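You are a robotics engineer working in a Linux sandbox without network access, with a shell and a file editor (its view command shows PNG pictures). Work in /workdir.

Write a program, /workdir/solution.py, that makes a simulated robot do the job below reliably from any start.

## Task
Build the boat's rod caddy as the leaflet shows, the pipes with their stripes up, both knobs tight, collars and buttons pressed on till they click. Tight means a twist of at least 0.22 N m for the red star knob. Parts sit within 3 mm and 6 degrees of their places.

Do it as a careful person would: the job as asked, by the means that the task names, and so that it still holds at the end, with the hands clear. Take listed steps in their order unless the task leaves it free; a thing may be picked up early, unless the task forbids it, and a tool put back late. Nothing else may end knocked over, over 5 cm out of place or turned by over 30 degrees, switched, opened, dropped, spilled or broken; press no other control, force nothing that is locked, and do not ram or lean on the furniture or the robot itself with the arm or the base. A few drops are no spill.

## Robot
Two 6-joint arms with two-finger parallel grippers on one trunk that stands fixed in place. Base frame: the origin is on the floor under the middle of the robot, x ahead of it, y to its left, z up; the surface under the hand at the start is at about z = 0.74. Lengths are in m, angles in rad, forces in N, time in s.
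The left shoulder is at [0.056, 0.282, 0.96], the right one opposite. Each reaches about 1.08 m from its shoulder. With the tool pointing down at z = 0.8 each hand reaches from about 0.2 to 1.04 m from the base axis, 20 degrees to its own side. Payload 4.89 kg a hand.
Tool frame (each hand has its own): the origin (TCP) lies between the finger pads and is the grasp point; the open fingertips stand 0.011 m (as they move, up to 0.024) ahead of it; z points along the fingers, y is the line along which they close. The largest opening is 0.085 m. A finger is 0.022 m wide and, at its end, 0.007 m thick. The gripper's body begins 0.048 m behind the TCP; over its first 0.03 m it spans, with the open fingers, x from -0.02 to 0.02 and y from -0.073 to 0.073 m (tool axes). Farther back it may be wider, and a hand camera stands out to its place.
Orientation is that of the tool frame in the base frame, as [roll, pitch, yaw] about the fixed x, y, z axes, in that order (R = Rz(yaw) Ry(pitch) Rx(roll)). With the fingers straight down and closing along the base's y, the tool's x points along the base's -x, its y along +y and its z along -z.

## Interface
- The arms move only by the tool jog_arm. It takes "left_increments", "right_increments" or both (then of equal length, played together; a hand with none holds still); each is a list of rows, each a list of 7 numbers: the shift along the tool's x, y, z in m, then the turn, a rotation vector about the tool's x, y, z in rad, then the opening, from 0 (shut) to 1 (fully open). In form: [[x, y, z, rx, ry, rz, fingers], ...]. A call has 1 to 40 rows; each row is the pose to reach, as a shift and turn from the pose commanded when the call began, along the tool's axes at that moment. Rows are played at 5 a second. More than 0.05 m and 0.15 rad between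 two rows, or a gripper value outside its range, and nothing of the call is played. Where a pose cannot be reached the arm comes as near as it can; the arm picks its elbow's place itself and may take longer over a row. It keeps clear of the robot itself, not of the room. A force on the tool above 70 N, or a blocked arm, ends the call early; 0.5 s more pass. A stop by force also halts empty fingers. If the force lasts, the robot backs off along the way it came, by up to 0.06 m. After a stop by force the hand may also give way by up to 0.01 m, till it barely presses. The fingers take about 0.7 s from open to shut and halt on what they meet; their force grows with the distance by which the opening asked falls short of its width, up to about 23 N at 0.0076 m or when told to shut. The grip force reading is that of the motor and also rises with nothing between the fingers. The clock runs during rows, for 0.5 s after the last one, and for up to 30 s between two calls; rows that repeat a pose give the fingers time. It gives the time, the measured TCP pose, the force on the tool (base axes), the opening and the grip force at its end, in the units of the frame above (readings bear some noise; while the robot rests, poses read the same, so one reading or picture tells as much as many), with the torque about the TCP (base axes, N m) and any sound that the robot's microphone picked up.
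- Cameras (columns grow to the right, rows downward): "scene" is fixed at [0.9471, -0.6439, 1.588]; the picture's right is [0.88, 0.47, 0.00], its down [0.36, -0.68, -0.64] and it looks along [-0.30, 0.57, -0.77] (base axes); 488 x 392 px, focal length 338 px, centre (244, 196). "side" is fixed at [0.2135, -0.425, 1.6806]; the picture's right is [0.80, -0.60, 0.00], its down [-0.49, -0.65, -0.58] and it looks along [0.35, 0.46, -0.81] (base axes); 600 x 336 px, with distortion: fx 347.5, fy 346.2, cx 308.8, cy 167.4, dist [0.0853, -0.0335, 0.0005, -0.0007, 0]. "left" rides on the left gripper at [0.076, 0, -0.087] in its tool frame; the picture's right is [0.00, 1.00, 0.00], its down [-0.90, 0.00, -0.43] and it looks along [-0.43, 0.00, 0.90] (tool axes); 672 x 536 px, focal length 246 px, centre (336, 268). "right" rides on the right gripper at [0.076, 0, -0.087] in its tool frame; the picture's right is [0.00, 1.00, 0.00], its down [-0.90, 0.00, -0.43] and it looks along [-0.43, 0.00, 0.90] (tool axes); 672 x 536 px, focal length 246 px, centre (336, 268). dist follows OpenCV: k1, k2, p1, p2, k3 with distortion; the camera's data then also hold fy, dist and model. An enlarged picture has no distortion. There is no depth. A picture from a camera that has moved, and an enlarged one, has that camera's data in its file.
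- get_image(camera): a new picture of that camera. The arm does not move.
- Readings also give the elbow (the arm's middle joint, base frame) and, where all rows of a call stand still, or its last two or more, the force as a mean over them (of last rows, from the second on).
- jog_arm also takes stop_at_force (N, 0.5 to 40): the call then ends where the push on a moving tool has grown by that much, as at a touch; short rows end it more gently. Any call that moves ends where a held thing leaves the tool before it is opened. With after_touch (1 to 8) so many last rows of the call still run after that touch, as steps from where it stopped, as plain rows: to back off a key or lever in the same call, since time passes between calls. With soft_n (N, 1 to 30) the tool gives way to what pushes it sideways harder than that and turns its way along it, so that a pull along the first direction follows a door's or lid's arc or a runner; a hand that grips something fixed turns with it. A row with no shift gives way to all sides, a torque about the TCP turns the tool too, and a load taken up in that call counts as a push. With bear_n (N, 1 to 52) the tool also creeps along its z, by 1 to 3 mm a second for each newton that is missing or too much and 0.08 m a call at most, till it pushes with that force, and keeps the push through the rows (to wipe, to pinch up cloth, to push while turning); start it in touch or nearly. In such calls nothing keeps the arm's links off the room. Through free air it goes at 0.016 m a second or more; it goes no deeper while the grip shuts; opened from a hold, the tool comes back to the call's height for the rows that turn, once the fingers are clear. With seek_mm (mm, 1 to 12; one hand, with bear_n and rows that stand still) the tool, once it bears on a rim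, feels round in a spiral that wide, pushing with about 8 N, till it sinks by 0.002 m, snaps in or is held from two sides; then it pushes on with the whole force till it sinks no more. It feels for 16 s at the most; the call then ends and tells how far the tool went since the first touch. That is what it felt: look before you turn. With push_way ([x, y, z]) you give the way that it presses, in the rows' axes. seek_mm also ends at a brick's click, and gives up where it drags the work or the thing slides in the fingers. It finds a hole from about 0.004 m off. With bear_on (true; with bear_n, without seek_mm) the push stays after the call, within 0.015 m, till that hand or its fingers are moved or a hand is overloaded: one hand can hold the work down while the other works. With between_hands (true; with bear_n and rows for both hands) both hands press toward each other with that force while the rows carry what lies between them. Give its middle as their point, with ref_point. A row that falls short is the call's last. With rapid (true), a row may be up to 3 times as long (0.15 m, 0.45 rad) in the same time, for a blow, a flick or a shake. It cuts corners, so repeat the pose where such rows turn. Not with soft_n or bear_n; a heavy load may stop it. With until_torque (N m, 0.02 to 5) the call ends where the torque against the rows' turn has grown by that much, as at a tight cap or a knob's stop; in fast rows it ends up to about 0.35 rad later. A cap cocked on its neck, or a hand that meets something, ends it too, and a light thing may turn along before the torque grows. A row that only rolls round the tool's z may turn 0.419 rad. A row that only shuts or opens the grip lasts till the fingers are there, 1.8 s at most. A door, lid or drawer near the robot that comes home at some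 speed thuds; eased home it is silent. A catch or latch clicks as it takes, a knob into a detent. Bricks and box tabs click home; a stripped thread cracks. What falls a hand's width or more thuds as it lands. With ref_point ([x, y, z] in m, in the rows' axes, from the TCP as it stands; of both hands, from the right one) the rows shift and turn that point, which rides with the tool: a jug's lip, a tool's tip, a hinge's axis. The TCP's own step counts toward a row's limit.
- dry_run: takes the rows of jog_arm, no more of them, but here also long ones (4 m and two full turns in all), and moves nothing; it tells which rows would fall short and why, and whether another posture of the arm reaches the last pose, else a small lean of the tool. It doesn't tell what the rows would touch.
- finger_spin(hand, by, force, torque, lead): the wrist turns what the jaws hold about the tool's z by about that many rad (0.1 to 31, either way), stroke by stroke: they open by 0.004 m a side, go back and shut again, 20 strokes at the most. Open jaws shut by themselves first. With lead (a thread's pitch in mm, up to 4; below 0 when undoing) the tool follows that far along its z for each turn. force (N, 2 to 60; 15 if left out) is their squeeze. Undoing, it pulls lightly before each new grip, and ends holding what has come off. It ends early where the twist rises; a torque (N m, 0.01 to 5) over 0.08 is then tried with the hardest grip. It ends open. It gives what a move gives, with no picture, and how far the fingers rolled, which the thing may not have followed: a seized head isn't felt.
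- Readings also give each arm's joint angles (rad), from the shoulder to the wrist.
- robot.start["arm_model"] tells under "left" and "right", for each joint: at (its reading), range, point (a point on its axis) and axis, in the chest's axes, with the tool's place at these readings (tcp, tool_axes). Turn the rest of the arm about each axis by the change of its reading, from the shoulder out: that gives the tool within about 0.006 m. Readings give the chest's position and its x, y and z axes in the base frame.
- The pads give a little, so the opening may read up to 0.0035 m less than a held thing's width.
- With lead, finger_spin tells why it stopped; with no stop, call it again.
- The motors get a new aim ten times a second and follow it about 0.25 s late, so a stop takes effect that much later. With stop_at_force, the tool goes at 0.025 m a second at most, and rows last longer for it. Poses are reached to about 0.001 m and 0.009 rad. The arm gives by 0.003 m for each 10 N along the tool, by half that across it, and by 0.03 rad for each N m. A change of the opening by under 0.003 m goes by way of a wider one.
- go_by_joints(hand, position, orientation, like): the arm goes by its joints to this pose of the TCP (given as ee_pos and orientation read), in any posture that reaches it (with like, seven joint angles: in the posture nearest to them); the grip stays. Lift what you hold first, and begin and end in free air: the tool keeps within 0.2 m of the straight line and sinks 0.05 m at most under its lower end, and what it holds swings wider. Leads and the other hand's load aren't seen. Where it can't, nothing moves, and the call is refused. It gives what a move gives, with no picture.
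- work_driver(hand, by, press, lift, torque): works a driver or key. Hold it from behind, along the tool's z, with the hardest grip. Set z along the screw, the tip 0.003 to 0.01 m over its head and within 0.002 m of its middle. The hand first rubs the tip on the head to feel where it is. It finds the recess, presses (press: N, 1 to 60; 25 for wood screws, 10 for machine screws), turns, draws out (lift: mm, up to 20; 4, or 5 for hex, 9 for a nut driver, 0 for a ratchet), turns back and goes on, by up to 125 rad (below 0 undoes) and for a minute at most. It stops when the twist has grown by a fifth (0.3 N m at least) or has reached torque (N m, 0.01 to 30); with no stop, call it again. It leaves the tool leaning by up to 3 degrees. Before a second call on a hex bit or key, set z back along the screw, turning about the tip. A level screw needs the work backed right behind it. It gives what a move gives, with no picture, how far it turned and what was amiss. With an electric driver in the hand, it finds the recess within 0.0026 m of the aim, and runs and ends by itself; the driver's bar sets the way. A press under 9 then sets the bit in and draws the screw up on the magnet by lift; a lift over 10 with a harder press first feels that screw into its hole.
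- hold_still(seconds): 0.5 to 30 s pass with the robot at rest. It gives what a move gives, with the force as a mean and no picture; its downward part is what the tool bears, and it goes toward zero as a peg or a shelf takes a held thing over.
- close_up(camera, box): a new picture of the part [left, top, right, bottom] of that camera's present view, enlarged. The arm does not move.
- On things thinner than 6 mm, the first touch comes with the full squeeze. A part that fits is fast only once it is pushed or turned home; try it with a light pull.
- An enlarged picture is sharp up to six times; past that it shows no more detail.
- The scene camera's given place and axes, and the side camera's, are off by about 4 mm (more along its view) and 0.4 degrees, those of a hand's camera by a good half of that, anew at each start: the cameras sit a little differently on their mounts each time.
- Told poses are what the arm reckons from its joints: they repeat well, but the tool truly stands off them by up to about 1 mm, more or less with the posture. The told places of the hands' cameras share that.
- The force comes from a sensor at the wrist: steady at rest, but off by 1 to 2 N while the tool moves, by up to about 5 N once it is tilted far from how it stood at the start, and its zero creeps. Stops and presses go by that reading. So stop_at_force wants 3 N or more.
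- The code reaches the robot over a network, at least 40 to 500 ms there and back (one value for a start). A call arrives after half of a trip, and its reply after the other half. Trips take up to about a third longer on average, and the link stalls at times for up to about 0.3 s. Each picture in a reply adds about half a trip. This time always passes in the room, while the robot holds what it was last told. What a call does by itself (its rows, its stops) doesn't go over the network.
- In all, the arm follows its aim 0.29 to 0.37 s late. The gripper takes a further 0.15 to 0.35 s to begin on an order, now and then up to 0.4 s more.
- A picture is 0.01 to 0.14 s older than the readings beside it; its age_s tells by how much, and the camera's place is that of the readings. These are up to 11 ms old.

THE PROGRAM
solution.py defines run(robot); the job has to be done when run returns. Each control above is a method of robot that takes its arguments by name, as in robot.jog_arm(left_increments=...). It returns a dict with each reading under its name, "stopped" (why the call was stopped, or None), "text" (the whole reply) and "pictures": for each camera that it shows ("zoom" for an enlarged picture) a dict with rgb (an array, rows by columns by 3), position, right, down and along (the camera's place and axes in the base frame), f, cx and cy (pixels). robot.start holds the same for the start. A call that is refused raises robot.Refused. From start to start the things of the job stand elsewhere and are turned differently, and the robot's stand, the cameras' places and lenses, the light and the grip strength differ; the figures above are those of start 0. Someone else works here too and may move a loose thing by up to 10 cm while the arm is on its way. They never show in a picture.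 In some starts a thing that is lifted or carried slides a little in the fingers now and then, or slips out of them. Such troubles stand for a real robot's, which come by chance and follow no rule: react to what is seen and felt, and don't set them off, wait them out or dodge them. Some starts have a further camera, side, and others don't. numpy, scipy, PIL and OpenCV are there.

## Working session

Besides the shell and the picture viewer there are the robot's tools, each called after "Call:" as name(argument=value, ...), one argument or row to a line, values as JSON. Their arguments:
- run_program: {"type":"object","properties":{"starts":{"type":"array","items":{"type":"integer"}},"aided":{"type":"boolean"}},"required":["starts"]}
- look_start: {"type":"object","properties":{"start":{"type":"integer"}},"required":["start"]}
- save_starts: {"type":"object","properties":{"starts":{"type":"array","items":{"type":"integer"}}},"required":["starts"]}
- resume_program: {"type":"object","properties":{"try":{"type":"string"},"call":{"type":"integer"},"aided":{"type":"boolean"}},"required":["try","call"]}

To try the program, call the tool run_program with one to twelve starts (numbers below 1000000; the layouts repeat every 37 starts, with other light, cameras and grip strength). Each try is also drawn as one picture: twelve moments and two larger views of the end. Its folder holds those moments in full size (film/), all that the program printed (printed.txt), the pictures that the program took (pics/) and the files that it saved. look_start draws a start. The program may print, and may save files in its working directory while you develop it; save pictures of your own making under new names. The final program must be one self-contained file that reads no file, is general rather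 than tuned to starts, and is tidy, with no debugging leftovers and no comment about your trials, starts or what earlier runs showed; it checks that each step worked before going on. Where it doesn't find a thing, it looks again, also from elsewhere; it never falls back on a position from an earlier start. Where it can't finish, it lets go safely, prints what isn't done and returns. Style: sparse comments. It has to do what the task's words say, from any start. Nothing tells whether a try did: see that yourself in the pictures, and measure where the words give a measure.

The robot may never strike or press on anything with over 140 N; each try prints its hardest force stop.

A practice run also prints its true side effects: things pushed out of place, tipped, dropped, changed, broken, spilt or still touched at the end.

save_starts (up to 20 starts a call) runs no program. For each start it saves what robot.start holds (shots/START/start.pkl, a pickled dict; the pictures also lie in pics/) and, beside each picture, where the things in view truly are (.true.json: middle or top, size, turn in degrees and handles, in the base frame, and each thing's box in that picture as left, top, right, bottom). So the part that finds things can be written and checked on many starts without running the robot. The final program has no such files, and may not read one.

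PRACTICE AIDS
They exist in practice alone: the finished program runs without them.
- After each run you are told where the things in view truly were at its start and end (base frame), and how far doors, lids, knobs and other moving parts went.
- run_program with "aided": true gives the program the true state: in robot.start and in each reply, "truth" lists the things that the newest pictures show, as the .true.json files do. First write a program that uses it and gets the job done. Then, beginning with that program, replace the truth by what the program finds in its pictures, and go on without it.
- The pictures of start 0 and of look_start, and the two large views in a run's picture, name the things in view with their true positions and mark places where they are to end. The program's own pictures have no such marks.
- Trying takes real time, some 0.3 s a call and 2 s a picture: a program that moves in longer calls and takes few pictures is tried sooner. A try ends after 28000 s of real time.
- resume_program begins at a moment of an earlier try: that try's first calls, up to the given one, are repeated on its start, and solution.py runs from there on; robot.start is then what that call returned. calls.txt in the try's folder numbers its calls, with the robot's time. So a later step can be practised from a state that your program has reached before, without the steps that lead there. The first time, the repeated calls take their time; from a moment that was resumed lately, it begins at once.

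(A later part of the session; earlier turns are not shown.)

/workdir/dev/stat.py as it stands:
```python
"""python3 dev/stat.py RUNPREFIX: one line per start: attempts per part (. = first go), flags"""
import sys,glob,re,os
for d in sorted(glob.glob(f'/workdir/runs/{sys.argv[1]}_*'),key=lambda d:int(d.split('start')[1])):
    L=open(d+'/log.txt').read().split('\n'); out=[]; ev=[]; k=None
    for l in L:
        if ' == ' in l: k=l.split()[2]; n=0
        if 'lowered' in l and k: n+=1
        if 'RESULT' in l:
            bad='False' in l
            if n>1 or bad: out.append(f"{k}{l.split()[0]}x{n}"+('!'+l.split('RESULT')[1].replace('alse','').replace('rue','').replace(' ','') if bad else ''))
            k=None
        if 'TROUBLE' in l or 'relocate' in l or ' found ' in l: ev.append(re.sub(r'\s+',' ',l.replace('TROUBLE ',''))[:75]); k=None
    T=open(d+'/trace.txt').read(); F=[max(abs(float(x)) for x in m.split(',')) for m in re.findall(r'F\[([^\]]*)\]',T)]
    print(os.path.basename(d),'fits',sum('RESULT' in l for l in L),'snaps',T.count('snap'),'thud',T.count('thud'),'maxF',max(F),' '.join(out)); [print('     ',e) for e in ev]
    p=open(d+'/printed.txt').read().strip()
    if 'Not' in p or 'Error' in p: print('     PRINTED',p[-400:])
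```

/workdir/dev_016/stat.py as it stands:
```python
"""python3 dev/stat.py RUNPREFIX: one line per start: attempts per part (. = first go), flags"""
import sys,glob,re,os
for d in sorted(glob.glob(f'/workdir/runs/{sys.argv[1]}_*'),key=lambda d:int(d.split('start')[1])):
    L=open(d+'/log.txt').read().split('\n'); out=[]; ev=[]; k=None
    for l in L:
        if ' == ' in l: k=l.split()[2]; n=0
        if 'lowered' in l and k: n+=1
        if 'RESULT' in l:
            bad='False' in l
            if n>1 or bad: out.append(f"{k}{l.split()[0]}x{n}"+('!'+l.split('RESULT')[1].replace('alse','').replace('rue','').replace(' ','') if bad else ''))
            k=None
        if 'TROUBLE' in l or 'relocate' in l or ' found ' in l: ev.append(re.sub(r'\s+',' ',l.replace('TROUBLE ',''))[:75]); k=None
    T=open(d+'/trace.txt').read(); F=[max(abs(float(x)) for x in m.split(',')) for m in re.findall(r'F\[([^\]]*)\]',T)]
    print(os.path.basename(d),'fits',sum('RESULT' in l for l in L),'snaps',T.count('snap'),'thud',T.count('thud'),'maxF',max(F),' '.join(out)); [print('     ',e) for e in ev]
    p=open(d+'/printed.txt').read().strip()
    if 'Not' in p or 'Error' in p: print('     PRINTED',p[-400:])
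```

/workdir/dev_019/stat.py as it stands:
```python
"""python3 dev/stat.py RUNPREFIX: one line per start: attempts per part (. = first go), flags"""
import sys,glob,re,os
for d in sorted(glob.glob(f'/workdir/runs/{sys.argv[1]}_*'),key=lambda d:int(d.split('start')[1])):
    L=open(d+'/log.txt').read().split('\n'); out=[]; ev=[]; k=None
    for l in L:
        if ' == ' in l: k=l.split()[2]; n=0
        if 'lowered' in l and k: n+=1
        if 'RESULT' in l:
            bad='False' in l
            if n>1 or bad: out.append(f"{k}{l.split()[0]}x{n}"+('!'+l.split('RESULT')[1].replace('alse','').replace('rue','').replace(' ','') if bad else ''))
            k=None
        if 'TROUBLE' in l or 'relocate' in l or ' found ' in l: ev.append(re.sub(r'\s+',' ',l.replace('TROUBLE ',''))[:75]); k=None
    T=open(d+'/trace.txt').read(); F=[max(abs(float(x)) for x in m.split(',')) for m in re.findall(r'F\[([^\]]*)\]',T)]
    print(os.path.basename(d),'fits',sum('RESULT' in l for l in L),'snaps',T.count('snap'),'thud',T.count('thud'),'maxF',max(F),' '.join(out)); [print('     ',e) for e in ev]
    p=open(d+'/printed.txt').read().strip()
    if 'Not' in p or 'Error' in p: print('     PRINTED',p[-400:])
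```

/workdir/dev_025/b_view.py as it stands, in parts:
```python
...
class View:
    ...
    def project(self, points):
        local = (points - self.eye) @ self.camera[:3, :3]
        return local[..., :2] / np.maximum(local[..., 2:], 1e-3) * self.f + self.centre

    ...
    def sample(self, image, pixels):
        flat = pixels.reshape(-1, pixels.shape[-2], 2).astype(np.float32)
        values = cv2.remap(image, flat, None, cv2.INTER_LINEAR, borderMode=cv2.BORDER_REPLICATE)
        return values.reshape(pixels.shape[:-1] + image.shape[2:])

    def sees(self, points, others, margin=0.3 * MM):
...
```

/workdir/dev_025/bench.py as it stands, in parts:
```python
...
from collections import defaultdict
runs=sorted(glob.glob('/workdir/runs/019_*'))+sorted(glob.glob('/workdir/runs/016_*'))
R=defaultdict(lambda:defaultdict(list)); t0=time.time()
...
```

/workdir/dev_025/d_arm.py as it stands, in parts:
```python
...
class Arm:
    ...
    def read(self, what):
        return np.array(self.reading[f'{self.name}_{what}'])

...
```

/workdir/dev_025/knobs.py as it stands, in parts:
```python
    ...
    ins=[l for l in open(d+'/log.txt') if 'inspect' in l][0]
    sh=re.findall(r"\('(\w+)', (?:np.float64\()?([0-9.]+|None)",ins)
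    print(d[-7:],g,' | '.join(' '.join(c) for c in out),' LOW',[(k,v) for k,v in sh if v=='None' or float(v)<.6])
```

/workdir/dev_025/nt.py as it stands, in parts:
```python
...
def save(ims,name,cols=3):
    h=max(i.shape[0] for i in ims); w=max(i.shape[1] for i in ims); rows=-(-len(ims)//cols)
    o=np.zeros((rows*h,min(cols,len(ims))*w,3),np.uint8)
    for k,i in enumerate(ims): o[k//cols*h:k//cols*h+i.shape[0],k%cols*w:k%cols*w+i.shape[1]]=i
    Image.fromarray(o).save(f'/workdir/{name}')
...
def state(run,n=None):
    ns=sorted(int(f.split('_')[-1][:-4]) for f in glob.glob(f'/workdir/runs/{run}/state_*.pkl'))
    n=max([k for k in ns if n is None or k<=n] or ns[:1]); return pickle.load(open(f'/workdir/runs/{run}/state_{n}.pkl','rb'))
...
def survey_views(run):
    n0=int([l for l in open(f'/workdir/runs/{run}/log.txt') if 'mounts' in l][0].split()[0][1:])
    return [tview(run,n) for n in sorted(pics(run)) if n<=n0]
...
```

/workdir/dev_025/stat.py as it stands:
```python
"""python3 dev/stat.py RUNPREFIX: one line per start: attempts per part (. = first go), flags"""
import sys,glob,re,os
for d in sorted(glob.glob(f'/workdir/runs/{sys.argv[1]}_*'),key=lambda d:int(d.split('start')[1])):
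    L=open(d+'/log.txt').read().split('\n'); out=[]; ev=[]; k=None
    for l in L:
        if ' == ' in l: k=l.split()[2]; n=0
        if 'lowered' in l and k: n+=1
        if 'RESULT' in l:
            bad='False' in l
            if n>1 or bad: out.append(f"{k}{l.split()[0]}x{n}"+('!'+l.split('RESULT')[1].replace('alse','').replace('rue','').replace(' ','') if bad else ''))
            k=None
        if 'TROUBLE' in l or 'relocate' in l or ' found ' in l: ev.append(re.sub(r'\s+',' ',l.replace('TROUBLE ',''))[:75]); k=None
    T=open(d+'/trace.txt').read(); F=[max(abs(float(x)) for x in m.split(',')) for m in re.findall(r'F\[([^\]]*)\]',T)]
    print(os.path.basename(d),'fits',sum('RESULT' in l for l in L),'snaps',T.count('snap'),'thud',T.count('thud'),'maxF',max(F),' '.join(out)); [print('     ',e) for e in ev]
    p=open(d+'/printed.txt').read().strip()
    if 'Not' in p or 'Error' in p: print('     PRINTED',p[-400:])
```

Call:
run_program(
  starts=[52,74,75,76,77,78,79,87,89,91,92,93],
)

```text
start 52: the program ran to its end; ended at 1091 s after 463 calls; force stops 0; side effects: none; picture: runs/025_start52/film.png
truly, at the start (base frame, m): blue butt cup middle [0.693, 0.051, 0.754], turned 140.0 degrees; white rod pipe middle [0.724, 0.531, 0.822], turned -10.0 degrees; blue butt cup middle [0.93, -0.26, 0.754], turned -6.0 degrees; white rod pipe middle [0.709, 0.609, 0.822], turned 101.0 degrees; blue butt cup middle [0.728, -0.217, 0.754], turned 45.0 degrees; white rod pipe middle [0.999, 0.548, 0.822], turned -50.0 degrees; black post middle [0.706, -0.147, 0.782], turned -6.0 degrees; black post middle [0.891, -0.179, 0.782], turned -6.0 degrees; holed yoke board middle [0.939, 0.153, 0.746], turned -87.0 degrees; green pliers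 sheath middle [0.826, -0.152, 0.78], turned -165.0 degrees; orange lure cup middle [0.739, -0.337, 0.776], turned 50.0 degrees; flared collar middle [0.686, 0.34, 0.753], turned -78.0 degrees; yellow leash button middle [0.778, 0.473, 0.749], turned -65.0 degrees; flared collar middle [0.925, 0.485, 0.753], turned 0.0 degrees; yellow leash button middle [1.008, 0.057, 0.749], turned 86.0 degrees; flared collar middle [0.843, 0.453, 0.753], turned -122.0 degrees
truly, at the end (base frame, m): blue butt cup middle [0.82, 0.266, 0.764], turned -174.0 degrees; white rod pipe middle [0.82, 0.116, 0.837], turned -130.0 degrees; blue butt cup middle [0.821, 0.116, 0.764], turned 9.0 degrees; white rod pipe middle [0.82, 0.266, 0.837], turned 116.0 degrees; blue butt cup middle [0.82, 0.191, 0.764], turned -164.0 degrees; white rod pipe middle [0.82, 0.191, 0.837], turned -66.0 degrees; black post middle [0.82, 0.342, 0.804], turned 39.0 degrees; black post middle [0.82, -0.059, 0.804], turned 25.0 degrees; holed yoke board middle [0.82, 0.141, 0.853], turned -90.0 degrees; green pliers sheath middle [0.821, 0.061, 0.833], turned 91.0 degrees; orange lure cup middle [0.82, 0.005, 0.835], turned 154.0 degrees; flared collar middle [0.82, 0.116, 0.917], turned -152.0 degrees; yellow leash button middle [0.777, 0.229, 0.771], turned 115.0 degrees; flared collar middle [0.82, 0.191, 0.917], turned -90.0 degrees; yellow leash button middle [0.777, 0.154, 0.771], turned 70.0 degrees; flared collar middle [0.82, 0.266, 0.917], turned -77.0 degrees

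start 74: the program ran to its end; ended at 1103 s after 479 calls; force stops 0; side effects: none; picture: runs/025_start74/film.png
truly, at the start (base frame, m): blue butt cup middle [0.577, -0.296, 0.754], turned 98.0 degrees; white rod pipe middle [0.621, 0.328, 0.822], turned 57.0 degrees; blue butt cup middle [0.87, -0.421, 0.754], turned 109.0 degrees; white rod pipe middle [0.829, 0.488, 0.822], turned -103.0 degrees; blue butt cup middle [0.804, -0.274, 0.754], turned -9.0 degrees; white rod pipe middle [0.909, 0.249, 0.822], turned 105.0 degrees; black post middle [0.921, 0.075, 0.782], turned 5.0 degrees; black post middle [0.725, -0.303, 0.782], turned -154.0 degrees; holed yoke board middle [0.837, 0.042, 0.746], turned -90.0 degrees; green pliers sheath middle [0.628, -0.411, 0.78], turned -50.0 degrees; orange lure cup middle [0.923, -0.135, 0.776], turned 74.0 degrees; flared collar middle [0.575, 0.182, 0.753], turned -59.0 degrees; yellow leash button middle [0.605, 0.461, 0.749], turned -142.0 degrees; flared collar middle [0.736, 0.41, 0.753], turned 59.0 degrees; yellow leash button middle [0.571, 0.011, 0.749], turned 60.0 degrees; flared collar middle [0.878, 0.361, 0.753], turned 73.0 degrees
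truly, at the end (base frame, m): blue butt cup middle [0.72, 0.092, 0.764], turned 113.0 degrees; white rod pipe middle [0.719, 0.167, 0.837], turned -2.0 degrees; blue butt cup middle [0.719, 0.167, 0.764], turned -175.0 degrees; white rod pipe middle [0.721, 0.017, 0.837], turned 107.0 degrees; blue butt cup middle [0.721, 0.017, 0.764], turned 80.0 degrees; white rod pipe middle [0.721, 0.093, 0.837], turned -164.0 degrees; black post middle [0.719, 0.242, 0.804], turned 6.0 degrees; black post middle [0.722, -0.158, 0.804], turned -153.0 degrees; holed yoke board middle [0.721, 0.042, 0.853], turned -90.0 degrees; green pliers sheath middle [0.722, -0.038, 0.833], turned 90.0 degrees; orange lure cup middle [0.722, -0.093, 0.835], turned 150.0 degrees; flared collar middle [0.721, 0.093, 0.917], turned -14.0 degrees; yellow leash button middle [0.677, 0.054, 0.772], turned 144.0 degrees; flared collar middle [0.721, 0.017, 0.917], turned -30.0 degrees; yellow leash button middle [0.678, -0.021, 0.771], turned 45.0 degrees; flared collar middle [0.719, 0.167, 0.917], turned -2.0 degrees

start 75: the program ran to its end; ended at 1662 s after 720 calls; force stops 0; side effects: caddy collar2 on the floor; picture: runs/025_start75/film.png
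truly, at the start (base frame, m): blue butt cup middle [0.871, -0.198, 0.754], turned 101.0 degrees; white rod pipe middle [0.697, 0.404, 0.822], turned -1.0 degrees; blue butt cup middle [0.792, -0.319, 0.754], turned 105.0 degrees; white rod pipe middle [0.686, 0.478, 0.822], turned 130.0 degrees; blue butt cup middle [0.678, -0.324, 0.754], turned 6.0 degrees; white rod pipe middle [0.763, 0.423, 0.822], turned 55.0 degrees; black post middle [0.628, 0.028, 0.782], turned -175.0 degrees; black post middle [0.611, -0.116, 0.782], turned -26.0 degrees; holed yoke board middle [0.878, 0.216, 0.746], turned -89.0 degrees; green pliers sheath middle [0.636, -0.235, 0.78], turned -172.0 degrees; orange lure cup middle [0.793, -0.234, 0.776], turned 105.0 degrees; flared collar middle [0.627, 0.383, 0.753], turned -1.0 degrees; yellow leash button middle [0.614, 0.274, 0.749], turned 43.0 degrees; flared collar middle [0.825, 0.543, 0.753], turned -69.0 degrees; yellow leash button middle [0.813, 0.192, 0.749], turned 40.0 degrees; flared collar middle [0.597, 0.504, 0.753], turned 165.0 degrees
truly, at the end (base frame, m): blue butt cup middle [0.721, 0.142, 0.764], turned 176.0 degrees; white rod pipe middle [0.721, 0.066, 0.837], turned 120.0 degrees; blue butt cup middle [0.721, 0.217, 0.764], turned 90.0 degrees; white rod pipe middle [0.721, 0.142, 0.837], turned -66.0 degrees; blue butt cup middle [0.721, 0.067, 0.764], turned 66.0 degrees; white rod pipe middle [0.721, 0.216, 0.837], turned -35.0 degrees; black post middle [0.721, 0.292, 0.804], turned -175.0 degrees; black post middle [0.72, -0.108, 0.804], turned -11.0 degrees; holed yoke board middle [0.721, 0.091, 0.853], turned -90.0 degrees; green pliers sheath middle [0.721, 0.011, 0.833], turned -90.0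 degrees; orange lure cup middle [0.721, -0.044, 0.835], turned 180.0 degrees; flared collar middle [0.721, 0.066, 0.917], turned -91.0 degrees; yellow leash button middle [0.678, 0.179, 0.771], turned 87.0 degrees; flared collar middle [0.721, 0.216, 0.917], turned -143.0 degrees; yellow leash button middle [0.678, 0.029, 0.771], turned 40.0 degrees; flared collar middle [0.521, 0.667, 0.013], turned 3.0 degrees
Stopped: no collar is to be seen
Not done: collar at +50 mm

start 76: the program ran to its end; ended at 1195 s after 455 calls; force stops 0; side effects: none; picture: runs/025_start76/film.png
truly, at the start (base frame, m): blue butt cup middle [0.909, -0.195, 0.754], turned 63.0 degrees; white rod pipe middle [0.998, 0.451, 0.822], turned -56.0 degrees; blue butt cup middle [0.715, -0.065, 0.754], turned -72.0 degrees; white rod pipe middle [0.857, 0.557, 0.822], turned 123.0 degrees; blue butt cup middle [0.799, -0.238, 0.754], turned 73.0 degrees; white rod pipe middle [0.965, 0.531, 0.822], turned 93.0 degrees; black post middle [0.914, -0.113, 0.782], turned 149.0 degrees; black post middle [0.664, 0.051, 0.782], turned 87.0 degrees; holed yoke board middle [0.983, 0.144, 0.746], turned -95.0 degrees; green pliers sheath middle [0.989, -0.22, 0.78], turned -156.0 degrees; orange lure cup middle [0.829, -0.146, 0.776], turned -17.0 degrees; flared collar middle [0.72, 0.208, 0.753], turned 91.0 degrees; yellow leash button middle [0.728, 0.554, 0.749], turned -112.0 degrees; flared collar middle [0.753, 0.479, 0.753], turned 40.0 degrees; yellow leash button middle [0.87, 0.463, 0.749], turned 73.0 degrees; flared collar middle [0.7, 0.642, 0.753], turned 136.0 degrees
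truly, at the end (base frame, m): blue butt cup middle [0.819, 0.117, 0.764], turned 124.0 degrees; white rod pipe middle [0.819, 0.267, 0.837], turned -161.0 degrees; blue butt cup middle [0.819, 0.267, 0.764], turned -27.0 degrees; white rod pipe middle [0.819, 0.117, 0.837], turned 19.0 degrees; blue butt cup middle [0.819, 0.192, 0.764], turned 105.0 degrees; white rod pipe middle [0.819, 0.192, 0.837], turned 51.0 degrees; black post middle [0.82, -0.058, 0.804], turned 119.0 degrees; black post middle [0.819, 0.342, 0.804], turned 88.0 degrees; holed yoke board middle [0.819, 0.142, 0.853], turned -90.0 degrees; green pliers sheath middle [0.82, 0.062, 0.833], turned -90.0 degrees; orange lure cup middle [0.82, 0.007, 0.835], turned -1.0 degrees; flared collar middle [0.819, 0.117, 0.917], turned 166.0 degrees; yellow leash button middle [0.776, 0.229, 0.771], turned 158.0 degrees; flared collar middle [0.819, 0.192, 0.917], turned -92.0 degrees; yellow leash button middle [0.776, 0.154, 0.771], turned -17.0 degrees; flared collar middle [0.819, 0.267, 0.917], turned -179.0 degrees

start 77: the program ran to its end; ended at 1124 s after 455 calls; force stops 0; side effects: none; picture: runs/025_start77/film.png
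truly, at the start (base frame, m): blue butt cup middle [0.793, -0.243, 0.754], turned 3.0 degrees; white rod pipe middle [0.815, 0.617, 0.822], turned -176.0 degrees; blue butt cup middle [0.835, -0.077, 0.754], turned -66.0 degrees; white rod pipe middle [0.72, 0.58, 0.822], turned 160.0 degrees; blue butt cup middle [0.664, -0.302, 0.754], turned 14.0 degrees; white rod pipe middle [0.648, 0.664, 0.822], turned 70.0 degrees; black post middle [0.607, 0.03, 0.782], turned 51.0 degrees; black post middle [0.895, -0.15, 0.782], turned -81.0 degrees; holed yoke board middle [0.852, 0.202, 0.746], turned -91.0 degrees; green pliers sheath middle [0.601, -0.033, 0.78], turned -4.0 degrees; orange lure cup middle [0.744, -0.129, 0.776], turned -39.0 degrees; flared collar middle [0.7, 0.477, 0.753], turned -7.0 degrees; yellow leash button middle [0.591, 0.376, 0.749], turned 156.0 degrees; flared collar middle [0.801, 0.501, 0.753], turned -42.0 degrees; yellow leash button middle [0.624, 0.473, 0.749], turned 42.0 degrees; flared collar middle [0.637, 0.569, 0.753], turned -48.0 degrees
truly, at the end (base frame, m): blue butt cup middle [0.718, 0.166, 0.764], turned 19.0 degrees; white rod pipe middle [0.718, 0.316, 0.837], turned 65.0 degrees; blue butt cup middle [0.718, 0.241, 0.764], turned -67.0 degrees; white rod pipe middle [0.718, 0.242, 0.837], turned 97.0 degrees; blue butt cup middle [0.718, 0.316, 0.764], turned 115.0 degrees; white rod pipe middle [0.718, 0.166, 0.837], turned -50.0 degrees; black post middle [0.718, 0.392, 0.804], turned 140.0 degrees; black post middle [0.717, -0.009, 0.804], turned -66.0 degrees; holed yoke board middle [0.718, 0.191, 0.853], turned -90.0 degrees; green pliers sheath middle [0.718, 0.111, 0.833], turned -90.0 degrees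; orange lure cup middle [0.717, 0.056, 0.835], turned 21.0 degrees; flared collar middle [0.718, 0.242, 0.917], turned -7.0 degrees; yellow leash button middle [0.675, 0.204, 0.772], turned 141.0 degrees; flared collar middle [0.718, 0.316, 0.917], turned -13.0 degrees; yellow leash button middle [0.675, 0.279, 0.772], turned 42.0 degrees; flared collar middle [0.718, 0.166, 0.917], turned 131.0 degrees

start 78: the program ran to its end; ended at 1114 s after 475 calls; force stops 0; side effects: none; picture: runs/025_start78/film.png
truly, at the start (base frame, m): blue butt cup middle [0.703, -0.167, 0.754], turned 32.0 degrees; white rod pipe middle [0.632, 0.56, 0.822], turned 15.0 degrees; blue butt cup middle [0.601, -0.189, 0.754], turned 24.0 degrees; white rod pipe middle [0.716, 0.508, 0.822], turned -74.0 degrees; blue butt cup middle [0.634, -0.315, 0.754], turned -124.0 degrees; white rod pipe middle [0.911, 0.391, 0.822], turned 176.0 degrees; black post middle [0.599, 0.035, 0.782], turned 1.0 degrees; black post middle [0.561, -0.047, 0.782], turned -51.0 degrees; holed yoke board middle [0.837, 0.142, 0.746], turned -90.0 degrees; green pliers sheath middle [0.734, -0.25, 0.78], turned 176.0 degrees; orange lure cup middle [0.818, -0.322, 0.776], turned 103.0 degrees; flared collar middle [0.59, 0.367, 0.753], turned -88.0 degrees; yellow leash button middle [0.856, 0.406, 0.749], turned -113.0 degrees; flared collar middle [0.566, 0.456, 0.753], turned -119.0 degrees; yellow leash button middle [0.656, 0.449, 0.749], turned 170.0 degrees; flared collar middle [0.92, 0.537, 0.753], turned -126.0 degrees
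truly, at the end (base frame, m): blue butt cup middle [0.72, 0.192, 0.764], turned 2.0 degrees; white rod pipe middle [0.721, 0.267, 0.837], turned -90.0 degrees; blue butt cup middle [0.72, 0.117, 0.764], turned 39.0 degrees; white rod pipe middle [0.72, 0.117, 0.838], turned -179.0 degrees; blue butt cup middle [0.721, 0.267, 0.764], turned -49.0 degrees; white rod pipe middle [0.721, 0.192, 0.837], turned 146.0 degrees; black post middle [0.721, 0.341, 0.804], turned 1.0 degrees; black post middle [0.719, -0.059, 0.804], turned -37.0 degrees; holed yoke board middle [0.72, 0.142, 0.853], turned -90.0 degrees; green pliers sheath middle [0.72, 0.061, 0.833], turned -90.0 degrees; orange lure cup middle [0.719, 0.006, 0.835], turned -152.0 degrees; flared collar middle [0.721, 0.192, 0.917], turned -44.0 degrees; yellow leash button middle [0.677, 0.154, 0.771], turned -83.0 degrees; flared collar middle [0.72, 0.117, 0.918], turned 56.0 degrees; yellow leash button middle [0.677, 0.229, 0.771], turned 96.0 degrees; flared collar middle [0.721, 0.267, 0.917], turned 159.0 degrees

start 79: the program ran to its end; ended at 1037 s after 370 calls; force stops 0; side effects: none; picture: runs/025_start79/film.png
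truly, at the start (base frame, m): blue butt cup middle [0.649, -0.19, 0.754], turned -21.0 degrees; white rod pipe middle [0.576, 0.138, 0.822], turned -178.0 degrees; blue butt cup middle [0.545, -0.317, 0.754], turned -66.0 degrees; white rod pipe middle [0.583, 0.203, 0.822], turned -61.0 degrees; blue butt cup middle [0.929, -0.2, 0.754], turned 86.0 degrees; white rod pipe middle [0.784, 0.473, 0.822], turned -77.0 degrees; black post middle [0.798, -0.264, 0.782], turned -123.0 degrees; black post middle [0.619, -0.01, 0.782], turned -54.0 degrees; holed yoke board middle [0.842, 0.112, 0.746], turned -90.0 degrees; green pliers sheath middle [0.934, -0.312, 0.78], turned 125.0 degrees; orange lure cup middle [0.643, -0.277, 0.776], turned 74.0 degrees; flared collar middle [0.642, 0.401, 0.753], turned -126.0 degrees; yellow leash button middle [0.64, 0.225, 0.749], turned -90.0 degrees; flared collar middle [0.656, 0.536, 0.753], turned -28.0 degrees; yellow leash button middle [0.585, 0.046, 0.749], turned -69.0 degrees; flared collar middle [0.817, 0.394, 0.753], turned -4.0 degrees
truly, at the end (base frame, m): blue butt cup middle [0.649, -0.19, 0.754], turned -21.0 degrees; white rod pipe middle [0.576, 0.138, 0.822], turned -178.0 degrees; blue butt cup middle [0.545, -0.317, 0.754], turned -66.0 degrees; white rod pipe middle [0.712, 0.436, 0.822], turned 44.0 degrees; blue butt cup middle [0.929, -0.2, 0.754], turned 86.0 degrees; white rod pipe middle [0.784, 0.473, 0.822], turned -77.0 degrees; black post middle [0.798, -0.264, 0.782], turned -123.0 degrees; black post middle [0.619, -0.01, 0.782], turned -54.0 degrees; holed yoke board middle [0.842, 0.112, 0.746], turned -90.0 degrees; green pliers sheath middle [0.934, -0.312, 0.78], turned 125.0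 degrees; orange lure cup middle [0.643, -0.277, 0.776], turned 74.0 degrees; flared collar middle [0.642, 0.401, 0.753], turned -126.0 degrees; yellow leash button middle [0.677, 0.179, 0.772], turned -120.0 degrees; flared collar middle [0.656, 0.536, 0.753], turned -28.0 degrees; yellow leash button middle [0.585, 0.046, 0.749], turned -69.0 degrees; flared collar middle [0.817, 0.394, 0.753], turned -4.0 degrees
Stopped: no button is to be seen
Not done: button at +12.5 mm, button at -62.5 mm, cup at +125 mm, cup at +50 mm, cup at -25 mm, post at +200 mm, post at -200 mm, yoke at +0 mm, knob at +200 mm, knob at -200 mm, sheath at -80 mm, lure at -135 mm, pipe at +125 mm, pipe at +50 mm, pipe at -25 mm, collar at +125 mm, collar at +50 mm, collar at -25 mm, button at +87.5 mm

start 87: the program ran to its end; ended at 1053 s after 457 calls; force stops 0; side effects: none; picture: runs/025_start87/film.png
truly, at the start (base frame, m): blue butt cup middle [0.603, -0.147, 0.754], turned -159.0 degrees; white rod pipe middle [0.944, 0.586, 0.822], turned 105.0 degrees; blue butt cup middle [0.706, -0.212, 0.754], turned 178.0 degrees; white rod pipe middle [0.812, 0.513, 0.822], turned -83.0 degrees; blue butt cup middle [0.958, -0.184, 0.754], turned 161.0 degrees; white rod pipe middle [0.724, 0.531, 0.822], turned -4.0 degrees; black post middle [0.611, 0.123, 0.782], turned -160.0 degrees; black post middle [0.846, -0.008, 0.782], turned 119.0 degrees; holed yoke board middle [0.839, 0.247, 0.746], turned -92.0 degrees; green pliers sheath middle [0.629, -0.213, 0.78], turned -98.0 degrees; orange lure cup middle [0.777, -0.095, 0.776], turned -112.0 degrees; flared collar middle [0.596, 0.624, 0.753], turned -130.0 degrees; yellow leash button middle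 [0.831, 0.592, 0.749], turned 10.0 degrees; flared collar middle [0.585, 0.537, 0.753], turned -95.0 degrees; yellow leash button middle [0.586, 0.299, 0.749], turned -172.0 degrees; flared collar middle [0.717, 0.712, 0.753], turned 71.0 degrees
truly, at the end (base frame, m): blue butt cup middle [0.718, 0.367, 0.764], turned -39.0 degrees; white rod pipe middle [0.719, 0.291, 0.838], turned 112.0 degrees; blue butt cup middle [0.719, 0.291, 0.764], turned -77.0 degrees; white rod pipe middle [0.718, 0.216, 0.837], turned -7.0 degrees; blue butt cup middle [0.718, 0.216, 0.764], turned -123.0 degrees; white rod pipe middle [0.718, 0.367, 0.837], turned -33.0 degrees; black post middle [0.719, 0.442, 0.804], turned -117.0 degrees; black post middle [0.718, 0.041, 0.804], turned 104.0 degrees; holed yoke board middle [0.718, 0.241, 0.853], turned -90.0 degrees; green pliers sheath middle [0.718, 0.162, 0.833], turned -90.0 degrees; orange lure cup middle [0.718, 0.106, 0.835], turned -38.0 degrees; flared collar middle [0.718, 0.216, 0.917], turned 65.0 degrees; yellow leash button middle [0.675, 0.254, 0.771], turned 67.0 degrees; flared collar middle [0.718, 0.291, 0.918], turned -51.0 degrees; yellow leash button middle [0.675, 0.179, 0.771], turned -172.0 degrees; flared collar middle [0.718, 0.367, 0.917], turned 102.0 degrees

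start 89: the program ran to its end; ended at 1111 s after 467 calls; force stops 0; side effects: none; picture: runs/025_start89/film.png
truly, at the start (base frame, m): blue butt cup middle [0.693, 0.051, 0.754], turned 140.0 degrees; white rod pipe middle [0.724, 0.531, 0.822], turned -10.0 degrees; blue butt cup middle [0.93, -0.26, 0.754], turned -6.0 degrees; white rod pipe middle [0.709, 0.609, 0.822], turned 101.0 degrees; blue butt cup middle [0.728, -0.217, 0.754], turned 45.0 degrees; white rod pipe middle [0.999, 0.548, 0.822], turned -50.0 degrees; black post middle [0.706, -0.147, 0.782], turned -6.0 degrees; black post middle [0.891, -0.179, 0.782], turned -6.0 degrees; holed yoke board middle [0.939, 0.153, 0.746], turned -87.0 degrees; green pliers sheath middle [0.826, -0.152, 0.78], turned -165.0 degrees; orange lure cup middle [0.739, -0.337, 0.776], turned 50.0 degrees; flared collar middle [0.686, 0.34, 0.753], turned -78.0 degrees; yellow leash button middle [0.778, 0.473, 0.749], turned -65.0 degrees; flared collar middle [0.925, 0.485, 0.753], turned 0.0 degrees; yellow leash button middle [1.008, 0.057, 0.749], turned 86.0 degrees; flared collar middle [0.843, 0.453, 0.753], turned -122.0 degrees
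truly, at the end (base frame, m): blue butt cup middle [0.819, 0.267, 0.764], turned -175.0 degrees; white rod pipe middle [0.82, 0.191, 0.837], turned -85.0 degrees; blue butt cup middle [0.82, 0.117, 0.764], turned -65.0 degrees; white rod pipe middle [0.82, 0.266, 0.837], turned 161.0 degrees; blue butt cup middle [0.82, 0.191, 0.764], turned -149.0 degrees; white rod pipe middle [0.82, 0.117, 0.837], turned 10.0 degrees; black post middle [0.819, 0.341, 0.804], turned 40.0 degrees; black post middle [0.82, -0.059, 0.804], turned 23.0 degrees; holed yoke board middle [0.82, 0.142, 0.853], turned -90.0 degrees; green pliers sheath middle [0.819, 0.061, 0.833], turned 90.0 degrees; orange lure cup middle [0.819, 0.006, 0.835], turned 155.0 degrees; flared collar middle [0.82, 0.117, 0.917], turned -168.0 degrees; yellow leash button middle [0.776, 0.229, 0.771], turned 116.0 degrees; flared collar middle [0.82, 0.191, 0.917], turned -90.0 degrees; yellow leash button middle [0.776, 0.154, 0.772], turned 70.0 degrees; flared collar middle [0.82, 0.266, 0.917], turned -77.0 degrees

start 91: the program ran to its end; ended at 1093 s after 453 calls; force stops 0; side effects: none; picture: runs/025_start91/film.png
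truly, at the start (base frame, m): blue butt cup middle [0.605, 0.039, 0.754], turned -77.0 degrees; white rod pipe middle [0.902, 0.663, 0.822], turned 145.0 degrees; blue butt cup middle [0.657, -0.145, 0.754], turned 17.0 degrees; white rod pipe middle [0.604, 0.654, 0.822], turned 83.0 degrees; blue butt cup middle [0.585, -0.245, 0.754], turned 81.0 degrees; white rod pipe middle [0.591, 0.551, 0.822], turned 59.0 degrees; black post middle [0.782, -0.117, 0.782], turned -132.0 degrees; black post middle [0.658, -0.05, 0.782], turned 31.0 degrees; holed yoke board middle [0.855, 0.23, 0.746], turned -87.0 degrees; green pliers sheath middle [0.553, -0.063, 0.78], turned -9.0 degrees; orange lure cup middle [0.735, -0.184, 0.776], turned -104.0 degrees; flared collar middle [0.786, 0.569, 0.753], turned -62.0 degrees; yellow leash button middle [0.599, 0.326, 0.749], turned -170.0 degrees; flared collar middle [0.684, 0.567, 0.753], turned 117.0 degrees; yellow leash button middle [0.618, 0.159, 0.749], turned -149.0 degrees; flared collar middle [0.776, 0.665, 0.753], turned -104.0 degrees
truly, at the end (base frame, m): blue butt cup middle [0.72, 0.367, 0.764], turned -2.0 degrees; white rod pipe middle [0.72, 0.217, 0.837], turned -155.0 degrees; blue butt cup middle [0.719, 0.217, 0.764], turned 47.0 degrees; white rod pipe middle [0.72, 0.367, 0.837], turned 143.0 degrees; blue butt cup middle [0.719, 0.292, 0.764], turned -159.0 degrees; white rod pipe middle [0.719, 0.292, 0.837], turned 29.0 degrees; black post middle [0.719, 0.042, 0.804], turned -57.0 degrees; black post middle [0.719, 0.442, 0.804], turned 45.0 degrees; holed yoke board middle [0.719, 0.242, 0.853], turned -90.0 degrees; green pliers sheath middle [0.719, 0.161, 0.833], turned -90.0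 degrees; orange lure cup middle [0.719, 0.106, 0.835], turned -29.0 degrees; flared collar middle [0.72, 0.367, 0.917], turned 14.0 degrees; yellow leash button middle [0.676, 0.329, 0.771], turned 175.0 degrees; flared collar middle [0.719, 0.292, 0.917], turned 162.0 degrees; yellow leash button middle [0.676, 0.254, 0.771], turned -135.0 degrees; flared collar middle [0.72, 0.217, 0.917], turned 91.0 degrees

start 92: the program ran to its end; ended at 1305 s after 559 calls; force stops 0; side effects: none; picture: runs/025_start92/film.png
truly, at the start (base frame, m): blue butt cup middle [0.654, -0.184, 0.754], turned -107.0 degrees; white rod pipe middle [0.623, 0.147, 0.822], turned 22.0 degrees; blue butt cup middle [0.88, -0.202, 0.754], turned -166.0 degrees; white rod pipe middle [0.713, 0.388, 0.822], turned -149.0 degrees; blue butt cup middle [0.771, -0.219, 0.754], turned 33.0 degrees; white rod pipe middle [0.972, 0.113, 0.822], turned -86.0 degrees; black post middle [0.799, -0.322, 0.782], turned -97.0 degrees; black post middle [0.665, -0.281, 0.782], turned 55.0 degrees; holed yoke board middle [0.887, 0.092, 0.746], turned -90.0 degrees; green pliers sheath middle [0.72, -0.347, 0.78], turned -58.0 degrees; orange lure cup middle [0.927, -0.283, 0.776], turned -50.0 degrees; flared collar middle [0.694, 0.531, 0.753], turned 166.0 degrees; yellow leash button middle [0.677, 0.012, 0.749], turned 79.0 degrees; flared collar middle [0.859, 0.483, 0.753], turned 97.0 degrees; yellow leash button middle [0.802, 0.36, 0.749], turned -66.0 degrees; flared collar middle [0.972, 0.332, 0.753], turned 89.0 degrees
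truly, at the end (base frame, m): blue butt cup middle [0.77, 0.141, 0.764], turned -136.0 degrees; white rod pipe middle [0.77, 0.066, 0.837], turned 84.0 degrees; blue butt cup middle [0.77, 0.066, 0.764], turned -16.0 degrees; white rod pipe middle [0.77, 0.216, 0.837], turned 136.0 degrees; blue butt cup middle [0.77, 0.216, 0.764], turned 150.0 degrees; white rod pipe middle [0.77, 0.141, 0.837], turned -145.0 degrees; black post middle [0.769, -0.108, 0.804], turned -141.0 degrees; black post middle [0.77, 0.292, 0.804], turned 145.0 degrees; holed yoke board middle [0.77, 0.091, 0.853], turned -90.0 degrees; green pliers sheath middle [0.769, 0.011, 0.833], turned 90.0 degrees; orange lure cup middle [0.77, -0.044, 0.835], turned 30.0 degrees; flared collar middle [0.77, 0.141, 0.917], turned 76.0 degrees; yellow leash button middle [0.727, 0.029, 0.771], turned 79.0 degrees; flared collar middle [0.77, 0.216, 0.917], turned 21.0 degrees; yellow leash button middle [0.727, 0.179, 0.771], turned 144.0 degrees; flared collar middle [0.77, 0.066, 0.917], turned -136.0 degrees

start 93: the program ran to its end; ended at 1078 s after 474 calls; force stops 0; side effects: none; picture: runs/025_start93/film.png
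truly, at the start (base frame, m): blue butt cup middle [0.611, -0.01, 0.754], turned -70.0 degrees; white rod pipe middle [0.605, 0.339, 0.822], turned 76.0 degrees; blue butt cup middle [0.667, -0.143, 0.754], turned 139.0 degrees; white rod pipe middle [0.909, 0.499, 0.822], turned -87.0 degrees; blue butt cup middle [0.579, -0.162, 0.754], turned 87.0 degrees; white rod pipe middle [0.594, 0.418, 0.822], turned 4.0 degrees; black post middle [0.812, -0.002, 0.782], turned -17.0 degrees; black post middle [0.8, -0.159, 0.782], turned 78.0 degrees; holed yoke board middle [0.829, 0.256, 0.746], turned -90.0 degrees; green pliers sheath middle [0.8, -0.218, 0.78], turned 33.0 degrees; orange lure cup middle [0.71, -0.263, 0.776], turned -148.0 degrees; flared collar middle [0.842, 0.641, 0.753], turned -1.0 degrees; yellow leash button middle [0.546, -0.03, 0.749], turned 111.0 degrees; flared collar middle [0.67, 0.497, 0.753], turned 28.0 degrees; yellow leash button middle [0.589, 0.234, 0.749], turned 147.0 degrees; flared collar middle [0.726, 0.652, 0.753], turned 72.0 degrees
truly, at the end (base frame, m): blue butt cup middle [0.719, 0.166, 0.764], turned -55.0 degrees; white rod pipe middle [0.719, 0.166, 0.837], turned 92.0 degrees; blue butt cup middle [0.719, 0.317, 0.764], turned -161.0 degrees; white rod pipe middle [0.72, 0.242, 0.837], turned 93.0 degrees; blue butt cup middle [0.72, 0.242, 0.764], turned 54.0 degrees; white rod pipe middle [0.719, 0.317, 0.837], turned 79.0 degrees; black post middle [0.719, -0.008, 0.804], turned 44.0 degrees; black post middle [0.72, 0.391, 0.804], turned -13.0 degrees; holed yoke board middle [0.72, 0.192, 0.853], turned -90.0 degrees; green pliers sheath middle [0.72, 0.111, 0.833], turned 89.0 degrees; orange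 lure cup middle [0.72, 0.056, 0.835], turned -73.0 degrees; flared collar middle [0.72, 0.242, 0.917], turned -135.0 degrees; yellow leash button middle [0.677, 0.204, 0.771], turned 156.0 degrees; flared collar middle [0.719, 0.317, 0.917], turned 58.0 degrees; yellow leash button middle [0.677, 0.279, 0.771], turned -153.0 degrees; flared collar middle [0.719, 0.166, 0.917], turned -18.0 degrees
```

```bash
cd /workdir; python3 dev/stat.py 025 | cut -c1-200; sed 's/np.float64//g' runs/025_start79/log.txt | cut -c1-330 | head -40
```

```text
025_start52 fits 19 snaps 6 thud 0 maxF 23.7 sheath#346x2
025_start74 fits 19 snaps 6 thud 0 maxF 18.1 
      #127 the cup is not well in the fingers
025_start75 fits 18 snaps 5 thud 3 maxF 37.3 
      #84 moved
      #97 moved
      #146 moved
      #159 moved
      #442 the pipe left the fingers
      #471 relocate pipe -0.0 1.0 [0.77 0.41] [0.74 0.5 ] left 4.5456
      #539 no collar is to be seen
      #568 no collar is to be seen
      #597 no collar is to be seen
      #626 no collar is to be seen
      #655 no collar is to be seen
      #684 no collar is to be seen
      #713 no collar is to be seen
     PRINTED Stopped: no collar is to be seen
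Not done: collar at +50 mm
025_start76 fits 19 snaps 6 thud 0 maxF 18.4 
025_start77 fits 19 snaps 6 thud 0 maxF 7.7 
025_start78 fits 19 snaps 6 thud 0 maxF 24.8 sheath#343x2
      #427 the collar is not well in the fingers
025_start79 fits 1 snaps 1 thud 0 maxF 7.4 
      #52 relocate button -0.0 -0.0 [0.64 0.23] [0.61 0.28] left 7.0931
      #57 other way up button
      #57 relocate button 1.0 1.0 [0.64 0.22] [0.62 0.28] left 4.508
      #59 moved
      #88 no button is to be seen
      #117 relocate button -0.1 -0.1 [0.64 0.23] [0.61 0.28] left 5.5834
      #121 other way up button
      #125 moved
      #154 relocate pipe 1.0 1.0 [0.58 0.2 ] [0.71 0.44] left 2.3143
      #167 relocate button -1.0 0.2 [0.64 0.23] [0.61 0.27] left 5.9482
      #171 other way up button
      #189 no button is to be seen
      #218 no button is to be seen
      #247 no button is to be seen
      #276 no button is to be seen
      #305 no button is to be seen
      #334 no button is to be seen
      #363 no button is to be seen
     PRINTED Stopped: no button is to be seen
Not done: button at +12.5 mm, button at -62.5 mm, cup at +125 mm, cup at +50 mm, cup at -25 mm, post at +200 mm, post at -200 mm, yoke at +0 mm, knob at +200 mm, knob at -200 mm, sheath at -80 mm, lur
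025_start87 fits 19 snaps 6 thud 0 maxF 17.4 pipe#370x2
025_start89 fits 19 snaps 6 thud 0 maxF 16.1 
      #108 the cup is not well in the fingers
025_start91 fits 19 snaps 6 thud 0 maxF 7.2 
025_start92 fits 19 snaps 6 thud 0 maxF 7.1 
      #160 the cup does not go in
      #185 the cup left the fingers
      #346 relocate knob 1.0 1.0 [0.67 0.21] [ 0.74 -0.2 ] left 3.6639
025_start93 fits 19 snaps 6 thud 0 maxF 23.9 
      #106 moved
#7    best_of 1 [('base', (1.0), [0.717, 0.093, 0.74], (1.0))] next []
#7    best_of 1 [('yoke', (0.99), [0.839, 0.113, 0.74], (1.0))] next []
#26    best_of 1 [('base', (0.96), [0.72, 0.091, 0.74], (1.0))] next []
#26    best_of 1 [('yoke', (1.0), [0.842, 0.112, 0.74], (1.0))] next []
#26    best_of 1 [('base', (0.96), [0.72, 0.091, 0.74], (1.0))] next []
#26    best_of 1 [('yoke', (1.0), [0.842, 0.112, 0.74], (1.0))] next []
#26 mounts [-0.73  2.74  1.33 -1.67 -1.75  2.62] [ 0.2   1.25  3.06  5.9  -1.73  0.72]
#26    best_of 16 [('leaflet', (0.83), [1.027, 0.167, 0.74], (0.5))] next [0.59 0.59]
#26    best_of 16 [('pipe', (0.95), [0.785, 0.471, 0.74], (1.0)), ('pipe', (0.89), [0.584, 0.203, 0.74], (1.0)), ('pipe', (0.8), [0.576, 0.137, 0.74], (1.0))] next [0.89 0.8 ]
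#26    best_of 1 [('sheath', (0.95), [0.934, -0.312, 0.74], (1.0))] next []
#26    best_of 4 [('lure', (0.67), [0.643, -0.277, 0.74], (1.0))] next [0.67 0.11]
#26    best_of 8 [('cup', (1.1), [0.649, -0.191, 0.74], (1.0)), ('cup', (0.86), [0.926, -0.199, 0.74], (1.0))] next [0.31 0.24]
#26    best_of 12 [('collar', (0.97), [0.818, 0.393, 0.74], (1.0)), ('collar', (0.94), [0.643, 0.401, 0.74], (1.0)), ('collar', (0.83), [0.657, 0.535, 0.74], (1.0))] next [0.31 0.29]
#26    best_of 2 [('post', (0.98), [0.798, -0.265, 0.74], (1.0)), ('post', (0.94), [0.62, -0.01, 0.74], (1.0))] next []
#26    best_of 9 [('knob', (0.73), [0.855, -0.151, 0.74], (1.0))] next [0.49 0.17]
#26    best_of 4 [] next [0.24 0.23]
#26 lacking {'cup': 1, 'knob': 1, 'button': 3}
#32    caddy q=0.83 d=[ 0.13 -0.39  0.05  0.    0.    1.36]
#32    best_of 0 [] next []
#32    best_of 7 [] next [0.27 0.26]
#32    best_of 19 [] next [0.3  0.24]
#32 lacking {'cup': 1, 'knob': 1, 'button': 3}
#39    caddy q=0.92 d=[-0.04  0.15  0.08  0.    0.    0.24]
#39    best_of 0 [] next []
#39    best_of 8 [] next [0.27 0.26]
#39    best_of 19 [] next [0.52 0.38]
#39 lacking {'cup': 1, 'knob': 1, 'button': 3}
#45    caddy q=0.95 d=[-0.06  0.03 -0.08  0.    0.    0.07]
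#45    best_of 0 [] next []
#45    best_of 8 [] next [0.27 0.26]
#45    best_of 19 [] next [0.44 0.4 ]
#45 lacking {'cup': 1, 'knob': 1, 'button': 3}
#52    caddy q=0.9 d=[-0.01 -0.08 -0.25  0.    0.   -0.24]
#52    best_of 2 [] next [0.35 0.11]
#52    best_of 9 [] next [0.34 0.31]
#52    best_of 19 [('button', (0.4), [0.64, 0.225, 0.739], (-0.0))] next [0.38 0.38]
#52 lacking {'cup': 1, 'knob': 1, 'button': 2}
#52 checkpoint t 131.5
#52 relocate button -0.0 -0.0 [0.64 0.23] [0.61 0.28] left 7.0931
#57    support button -0.2 [-7.05 22.5   1.  ]
```

```bash
cd /workdir; cat > /tmp/v.py <<'E'
exec(open('/workdir/dev/nt.py').read())
run='025_start79'
V=survey_views(run); print([v.n for v in V]); st=state(run); print([a[3] for a in st['arms']])
pal=np.array([(170,130,100),(100,80,60),(60,50,70),(235,235,235),(0,0,0),(40,60,255),(0,200,0),(255,255,0),(255,140,0),(255,0,0)],np.uint8)
ims=[]
for k in (1,2,7): ims.append(V[k].raw)
for k in (1,2,7): ims.append(pal[V[k].colours])
save([cv2.resize(i,None,fx=.7,fy=.7,interpolation=cv2.INTER_AREA) for i in ims],'m.png',3)
E
python3 /tmp/v.py
```

```text
[3, 5, 7, 9, 11, 13, 16, 18, 20, 22, 24, 26]
[array([167.31, 138.25, 117.72], dtype=float32), array([253.76, 217.99, 187.71], dtype=float32)]
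```

View /workdir/m.png

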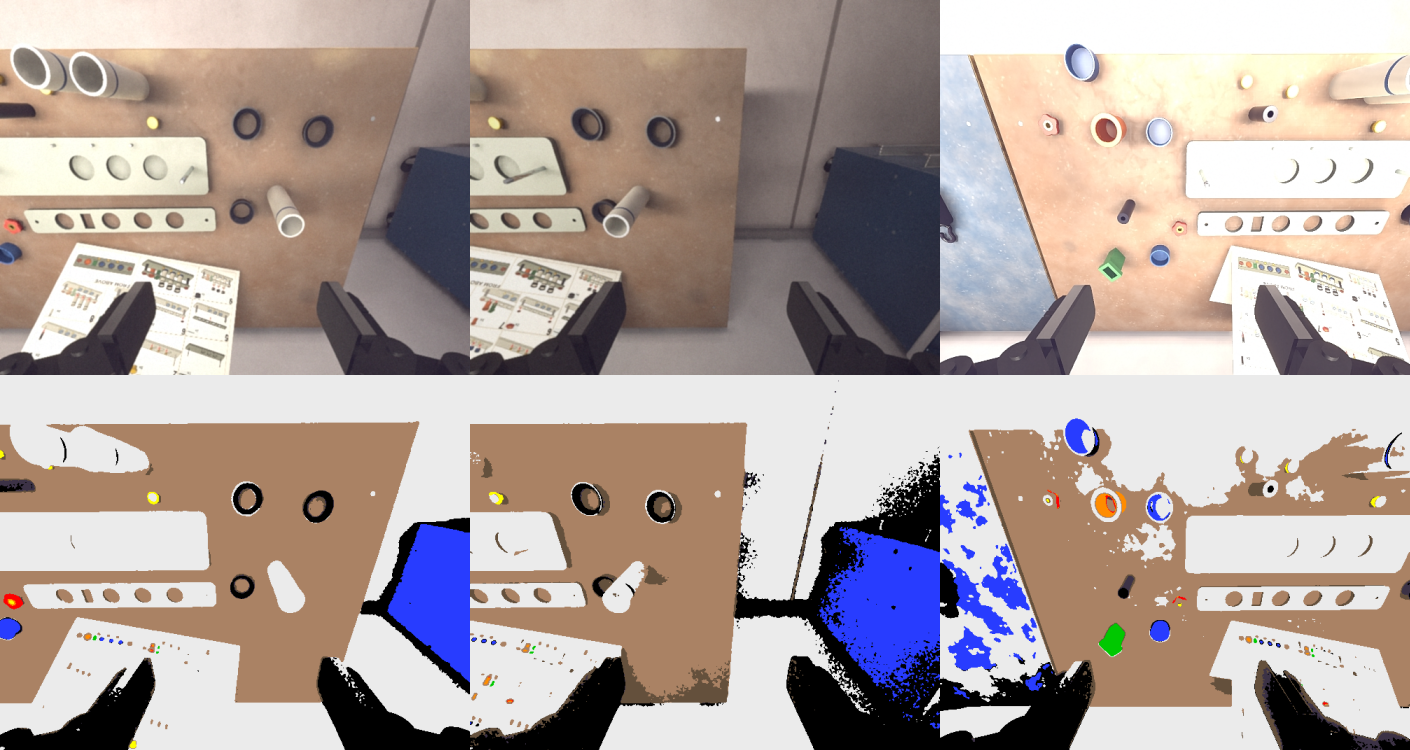

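```bash
cd /workdir; cat > /tmp/v.py <<'E'
exec(open('/workdir/dev/nt.py').read())
T=[]
for d in sorted(glob.glob('/workdir/runs/019_*')+glob.glob('/workdir/runs/02[015]_*')):
    run=os.path.basename(d); st=state(run)
    for a,h in zip(st['arms'],'LR'): T.append((a[3].round().astype(int).tolist(),run[4:]+h))
T.sort()
print(len(T)); print(T[:5]); print([t[0][0] for t in T]); print(T[-12:])
run='025_start79'; V=survey_views(run)
P={'button':[(.64,.225,.758),(.585,.046,.758)],'cup':[(.545,-.317,.745),(.649,-.19,.745)],'knob':[(.855+.012,-.151,.755)],'base':[(.72,0,.762)],'table':[(.6,-.1,.74),(.7,-.33,.74),(.95,-.25,.74),(.6,.3,.74)],'lure':[(.643+.022,-.277,.813)],'post':[(.619+.008,-.01,.825)]}
for k,ps in P.items():
    for p in ps:
        o=[]
        for v in V:
            p3=np.array([p])
            if v.sees(p3,[])[0]: o.append(('L' if v.n<14 else 'R')+str(tuple(v.sample(v.rgb,v.project(p3))[0].astype(int).tolist())).replace(' ',''))
        print(k,' '.join(o))
E
python3 /tmp/v.py
```

```text
88
[([85, 71, 66], 'start10L'), ([113, 93, 83], 'start10R'), ([113, 93, 86], 'start37L'), ([116, 98, 89], 'start7L'), ([117, 88, 76], 'start76R')]
[85, 113, 113, 116, 117, 118, 118, 120, 120, 121, 122, 122, 125, 125, 126, 127, 128, 129, 129, 129, 130, 130, 131, 131, 132, 133, 134, 134, 134, 134, 134, 135, 135, 136, 136, 136, 136, 137, 138, 138, 138, 138, 139, 139, 139, 140, 140, 142, 143, 143, 143, 143, 145, 147, 148, 148, 148, 149, 150, 151, 151, 152, 152, 152, 152, 153, 154, 155, 155, 155, 156, 156, 157, 157, 158, 158, 159, 160, 160, 160, 161, 161, 164, 164, 167, 176, 204, 254]
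[([159, 122, 101], 'start56L'), ([160, 127, 108], 'start46R'), ([160, 134, 116], 'start13L'), ([160, 141, 132], 'start12R'), ([161, 130, 110], 'start46L'), ([161, 136, 116], 'start45R'), ([164, 126, 104], 'start54R'), ([164, 146, 138], 'start12L'), ([167, 138, 118], 'start79L'), ([176, 155, 142], 'start40R'), ([204, 166, 149], 'start55R'), ([254, 218, 188], 'start79R')]
button L(242,214,112) L(254,254,192) L(235,232,167) L(231,199,94) L(252,228,136) L(253,222,117) R(254,254,254) R(254,254,239) R(254,254,254) R(254,254,249) R(254,254,220)
button L(247,242,174) L(248,246,238) L(240,237,182) L(253,250,196) L(254,254,174) R(254,254,254) R(254,254,254) R(254,254,254) R(254,254,254) R(254,254,253)
cup R(254,254,254) R(233,244,254) R(138,167,230) R(172,209,233)
cup L(92,110,149) L(61,76,112) L(62,72,104) R(197,213,254) R(249,254,254) R(173,186,228) R(162,184,239) R(194,205,243) R(178,189,224)
knob L(224,107,88) L(248,119,101) L(236,110,92) R(247,172,141) R(247,186,159) R(247,171,146) R(251,173,151) R(252,162,141) R(254,161,146)
base L(212,207,188) L(254,254,234) L(216,211,192) L(230,227,206) L(229,227,205) R(254,254,254) R(254,254,254) R(254,254,254) R(254,254,254) R(254,254,254) R(254,254,254)
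table L(184,151,127) L(195,163,139) L(203,166,139) R(254,239,202) R(254,254,221) R(254,248,215) R(254,254,232) R(254,251,216) R(254,230,198)
table L(181,145,120) R(252,238,202) R(253,215,184) R(252,203,172) R(254,205,173)
table L(146,120,107) R(240,194,163) R(244,197,167) R(244,196,166) R(249,205,176) R(232,185,156)
table L(149,122,105) L(180,149,126) L(180,148,123) L(145,120,102) L(167,137,116) L(162,133,114) R(254,242,205) R(254,234,197) R(254,218,185)
lure R(254,254,251) R(254,254,220) R(254,240,152) R(254,239,149)
post L(167,160,156) L(127,120,122) L(93,86,98) L(89,81,94) R(243,231,232) R(184,174,181) R(254,249,247) R(254,254,254) R(148,138,148)
```

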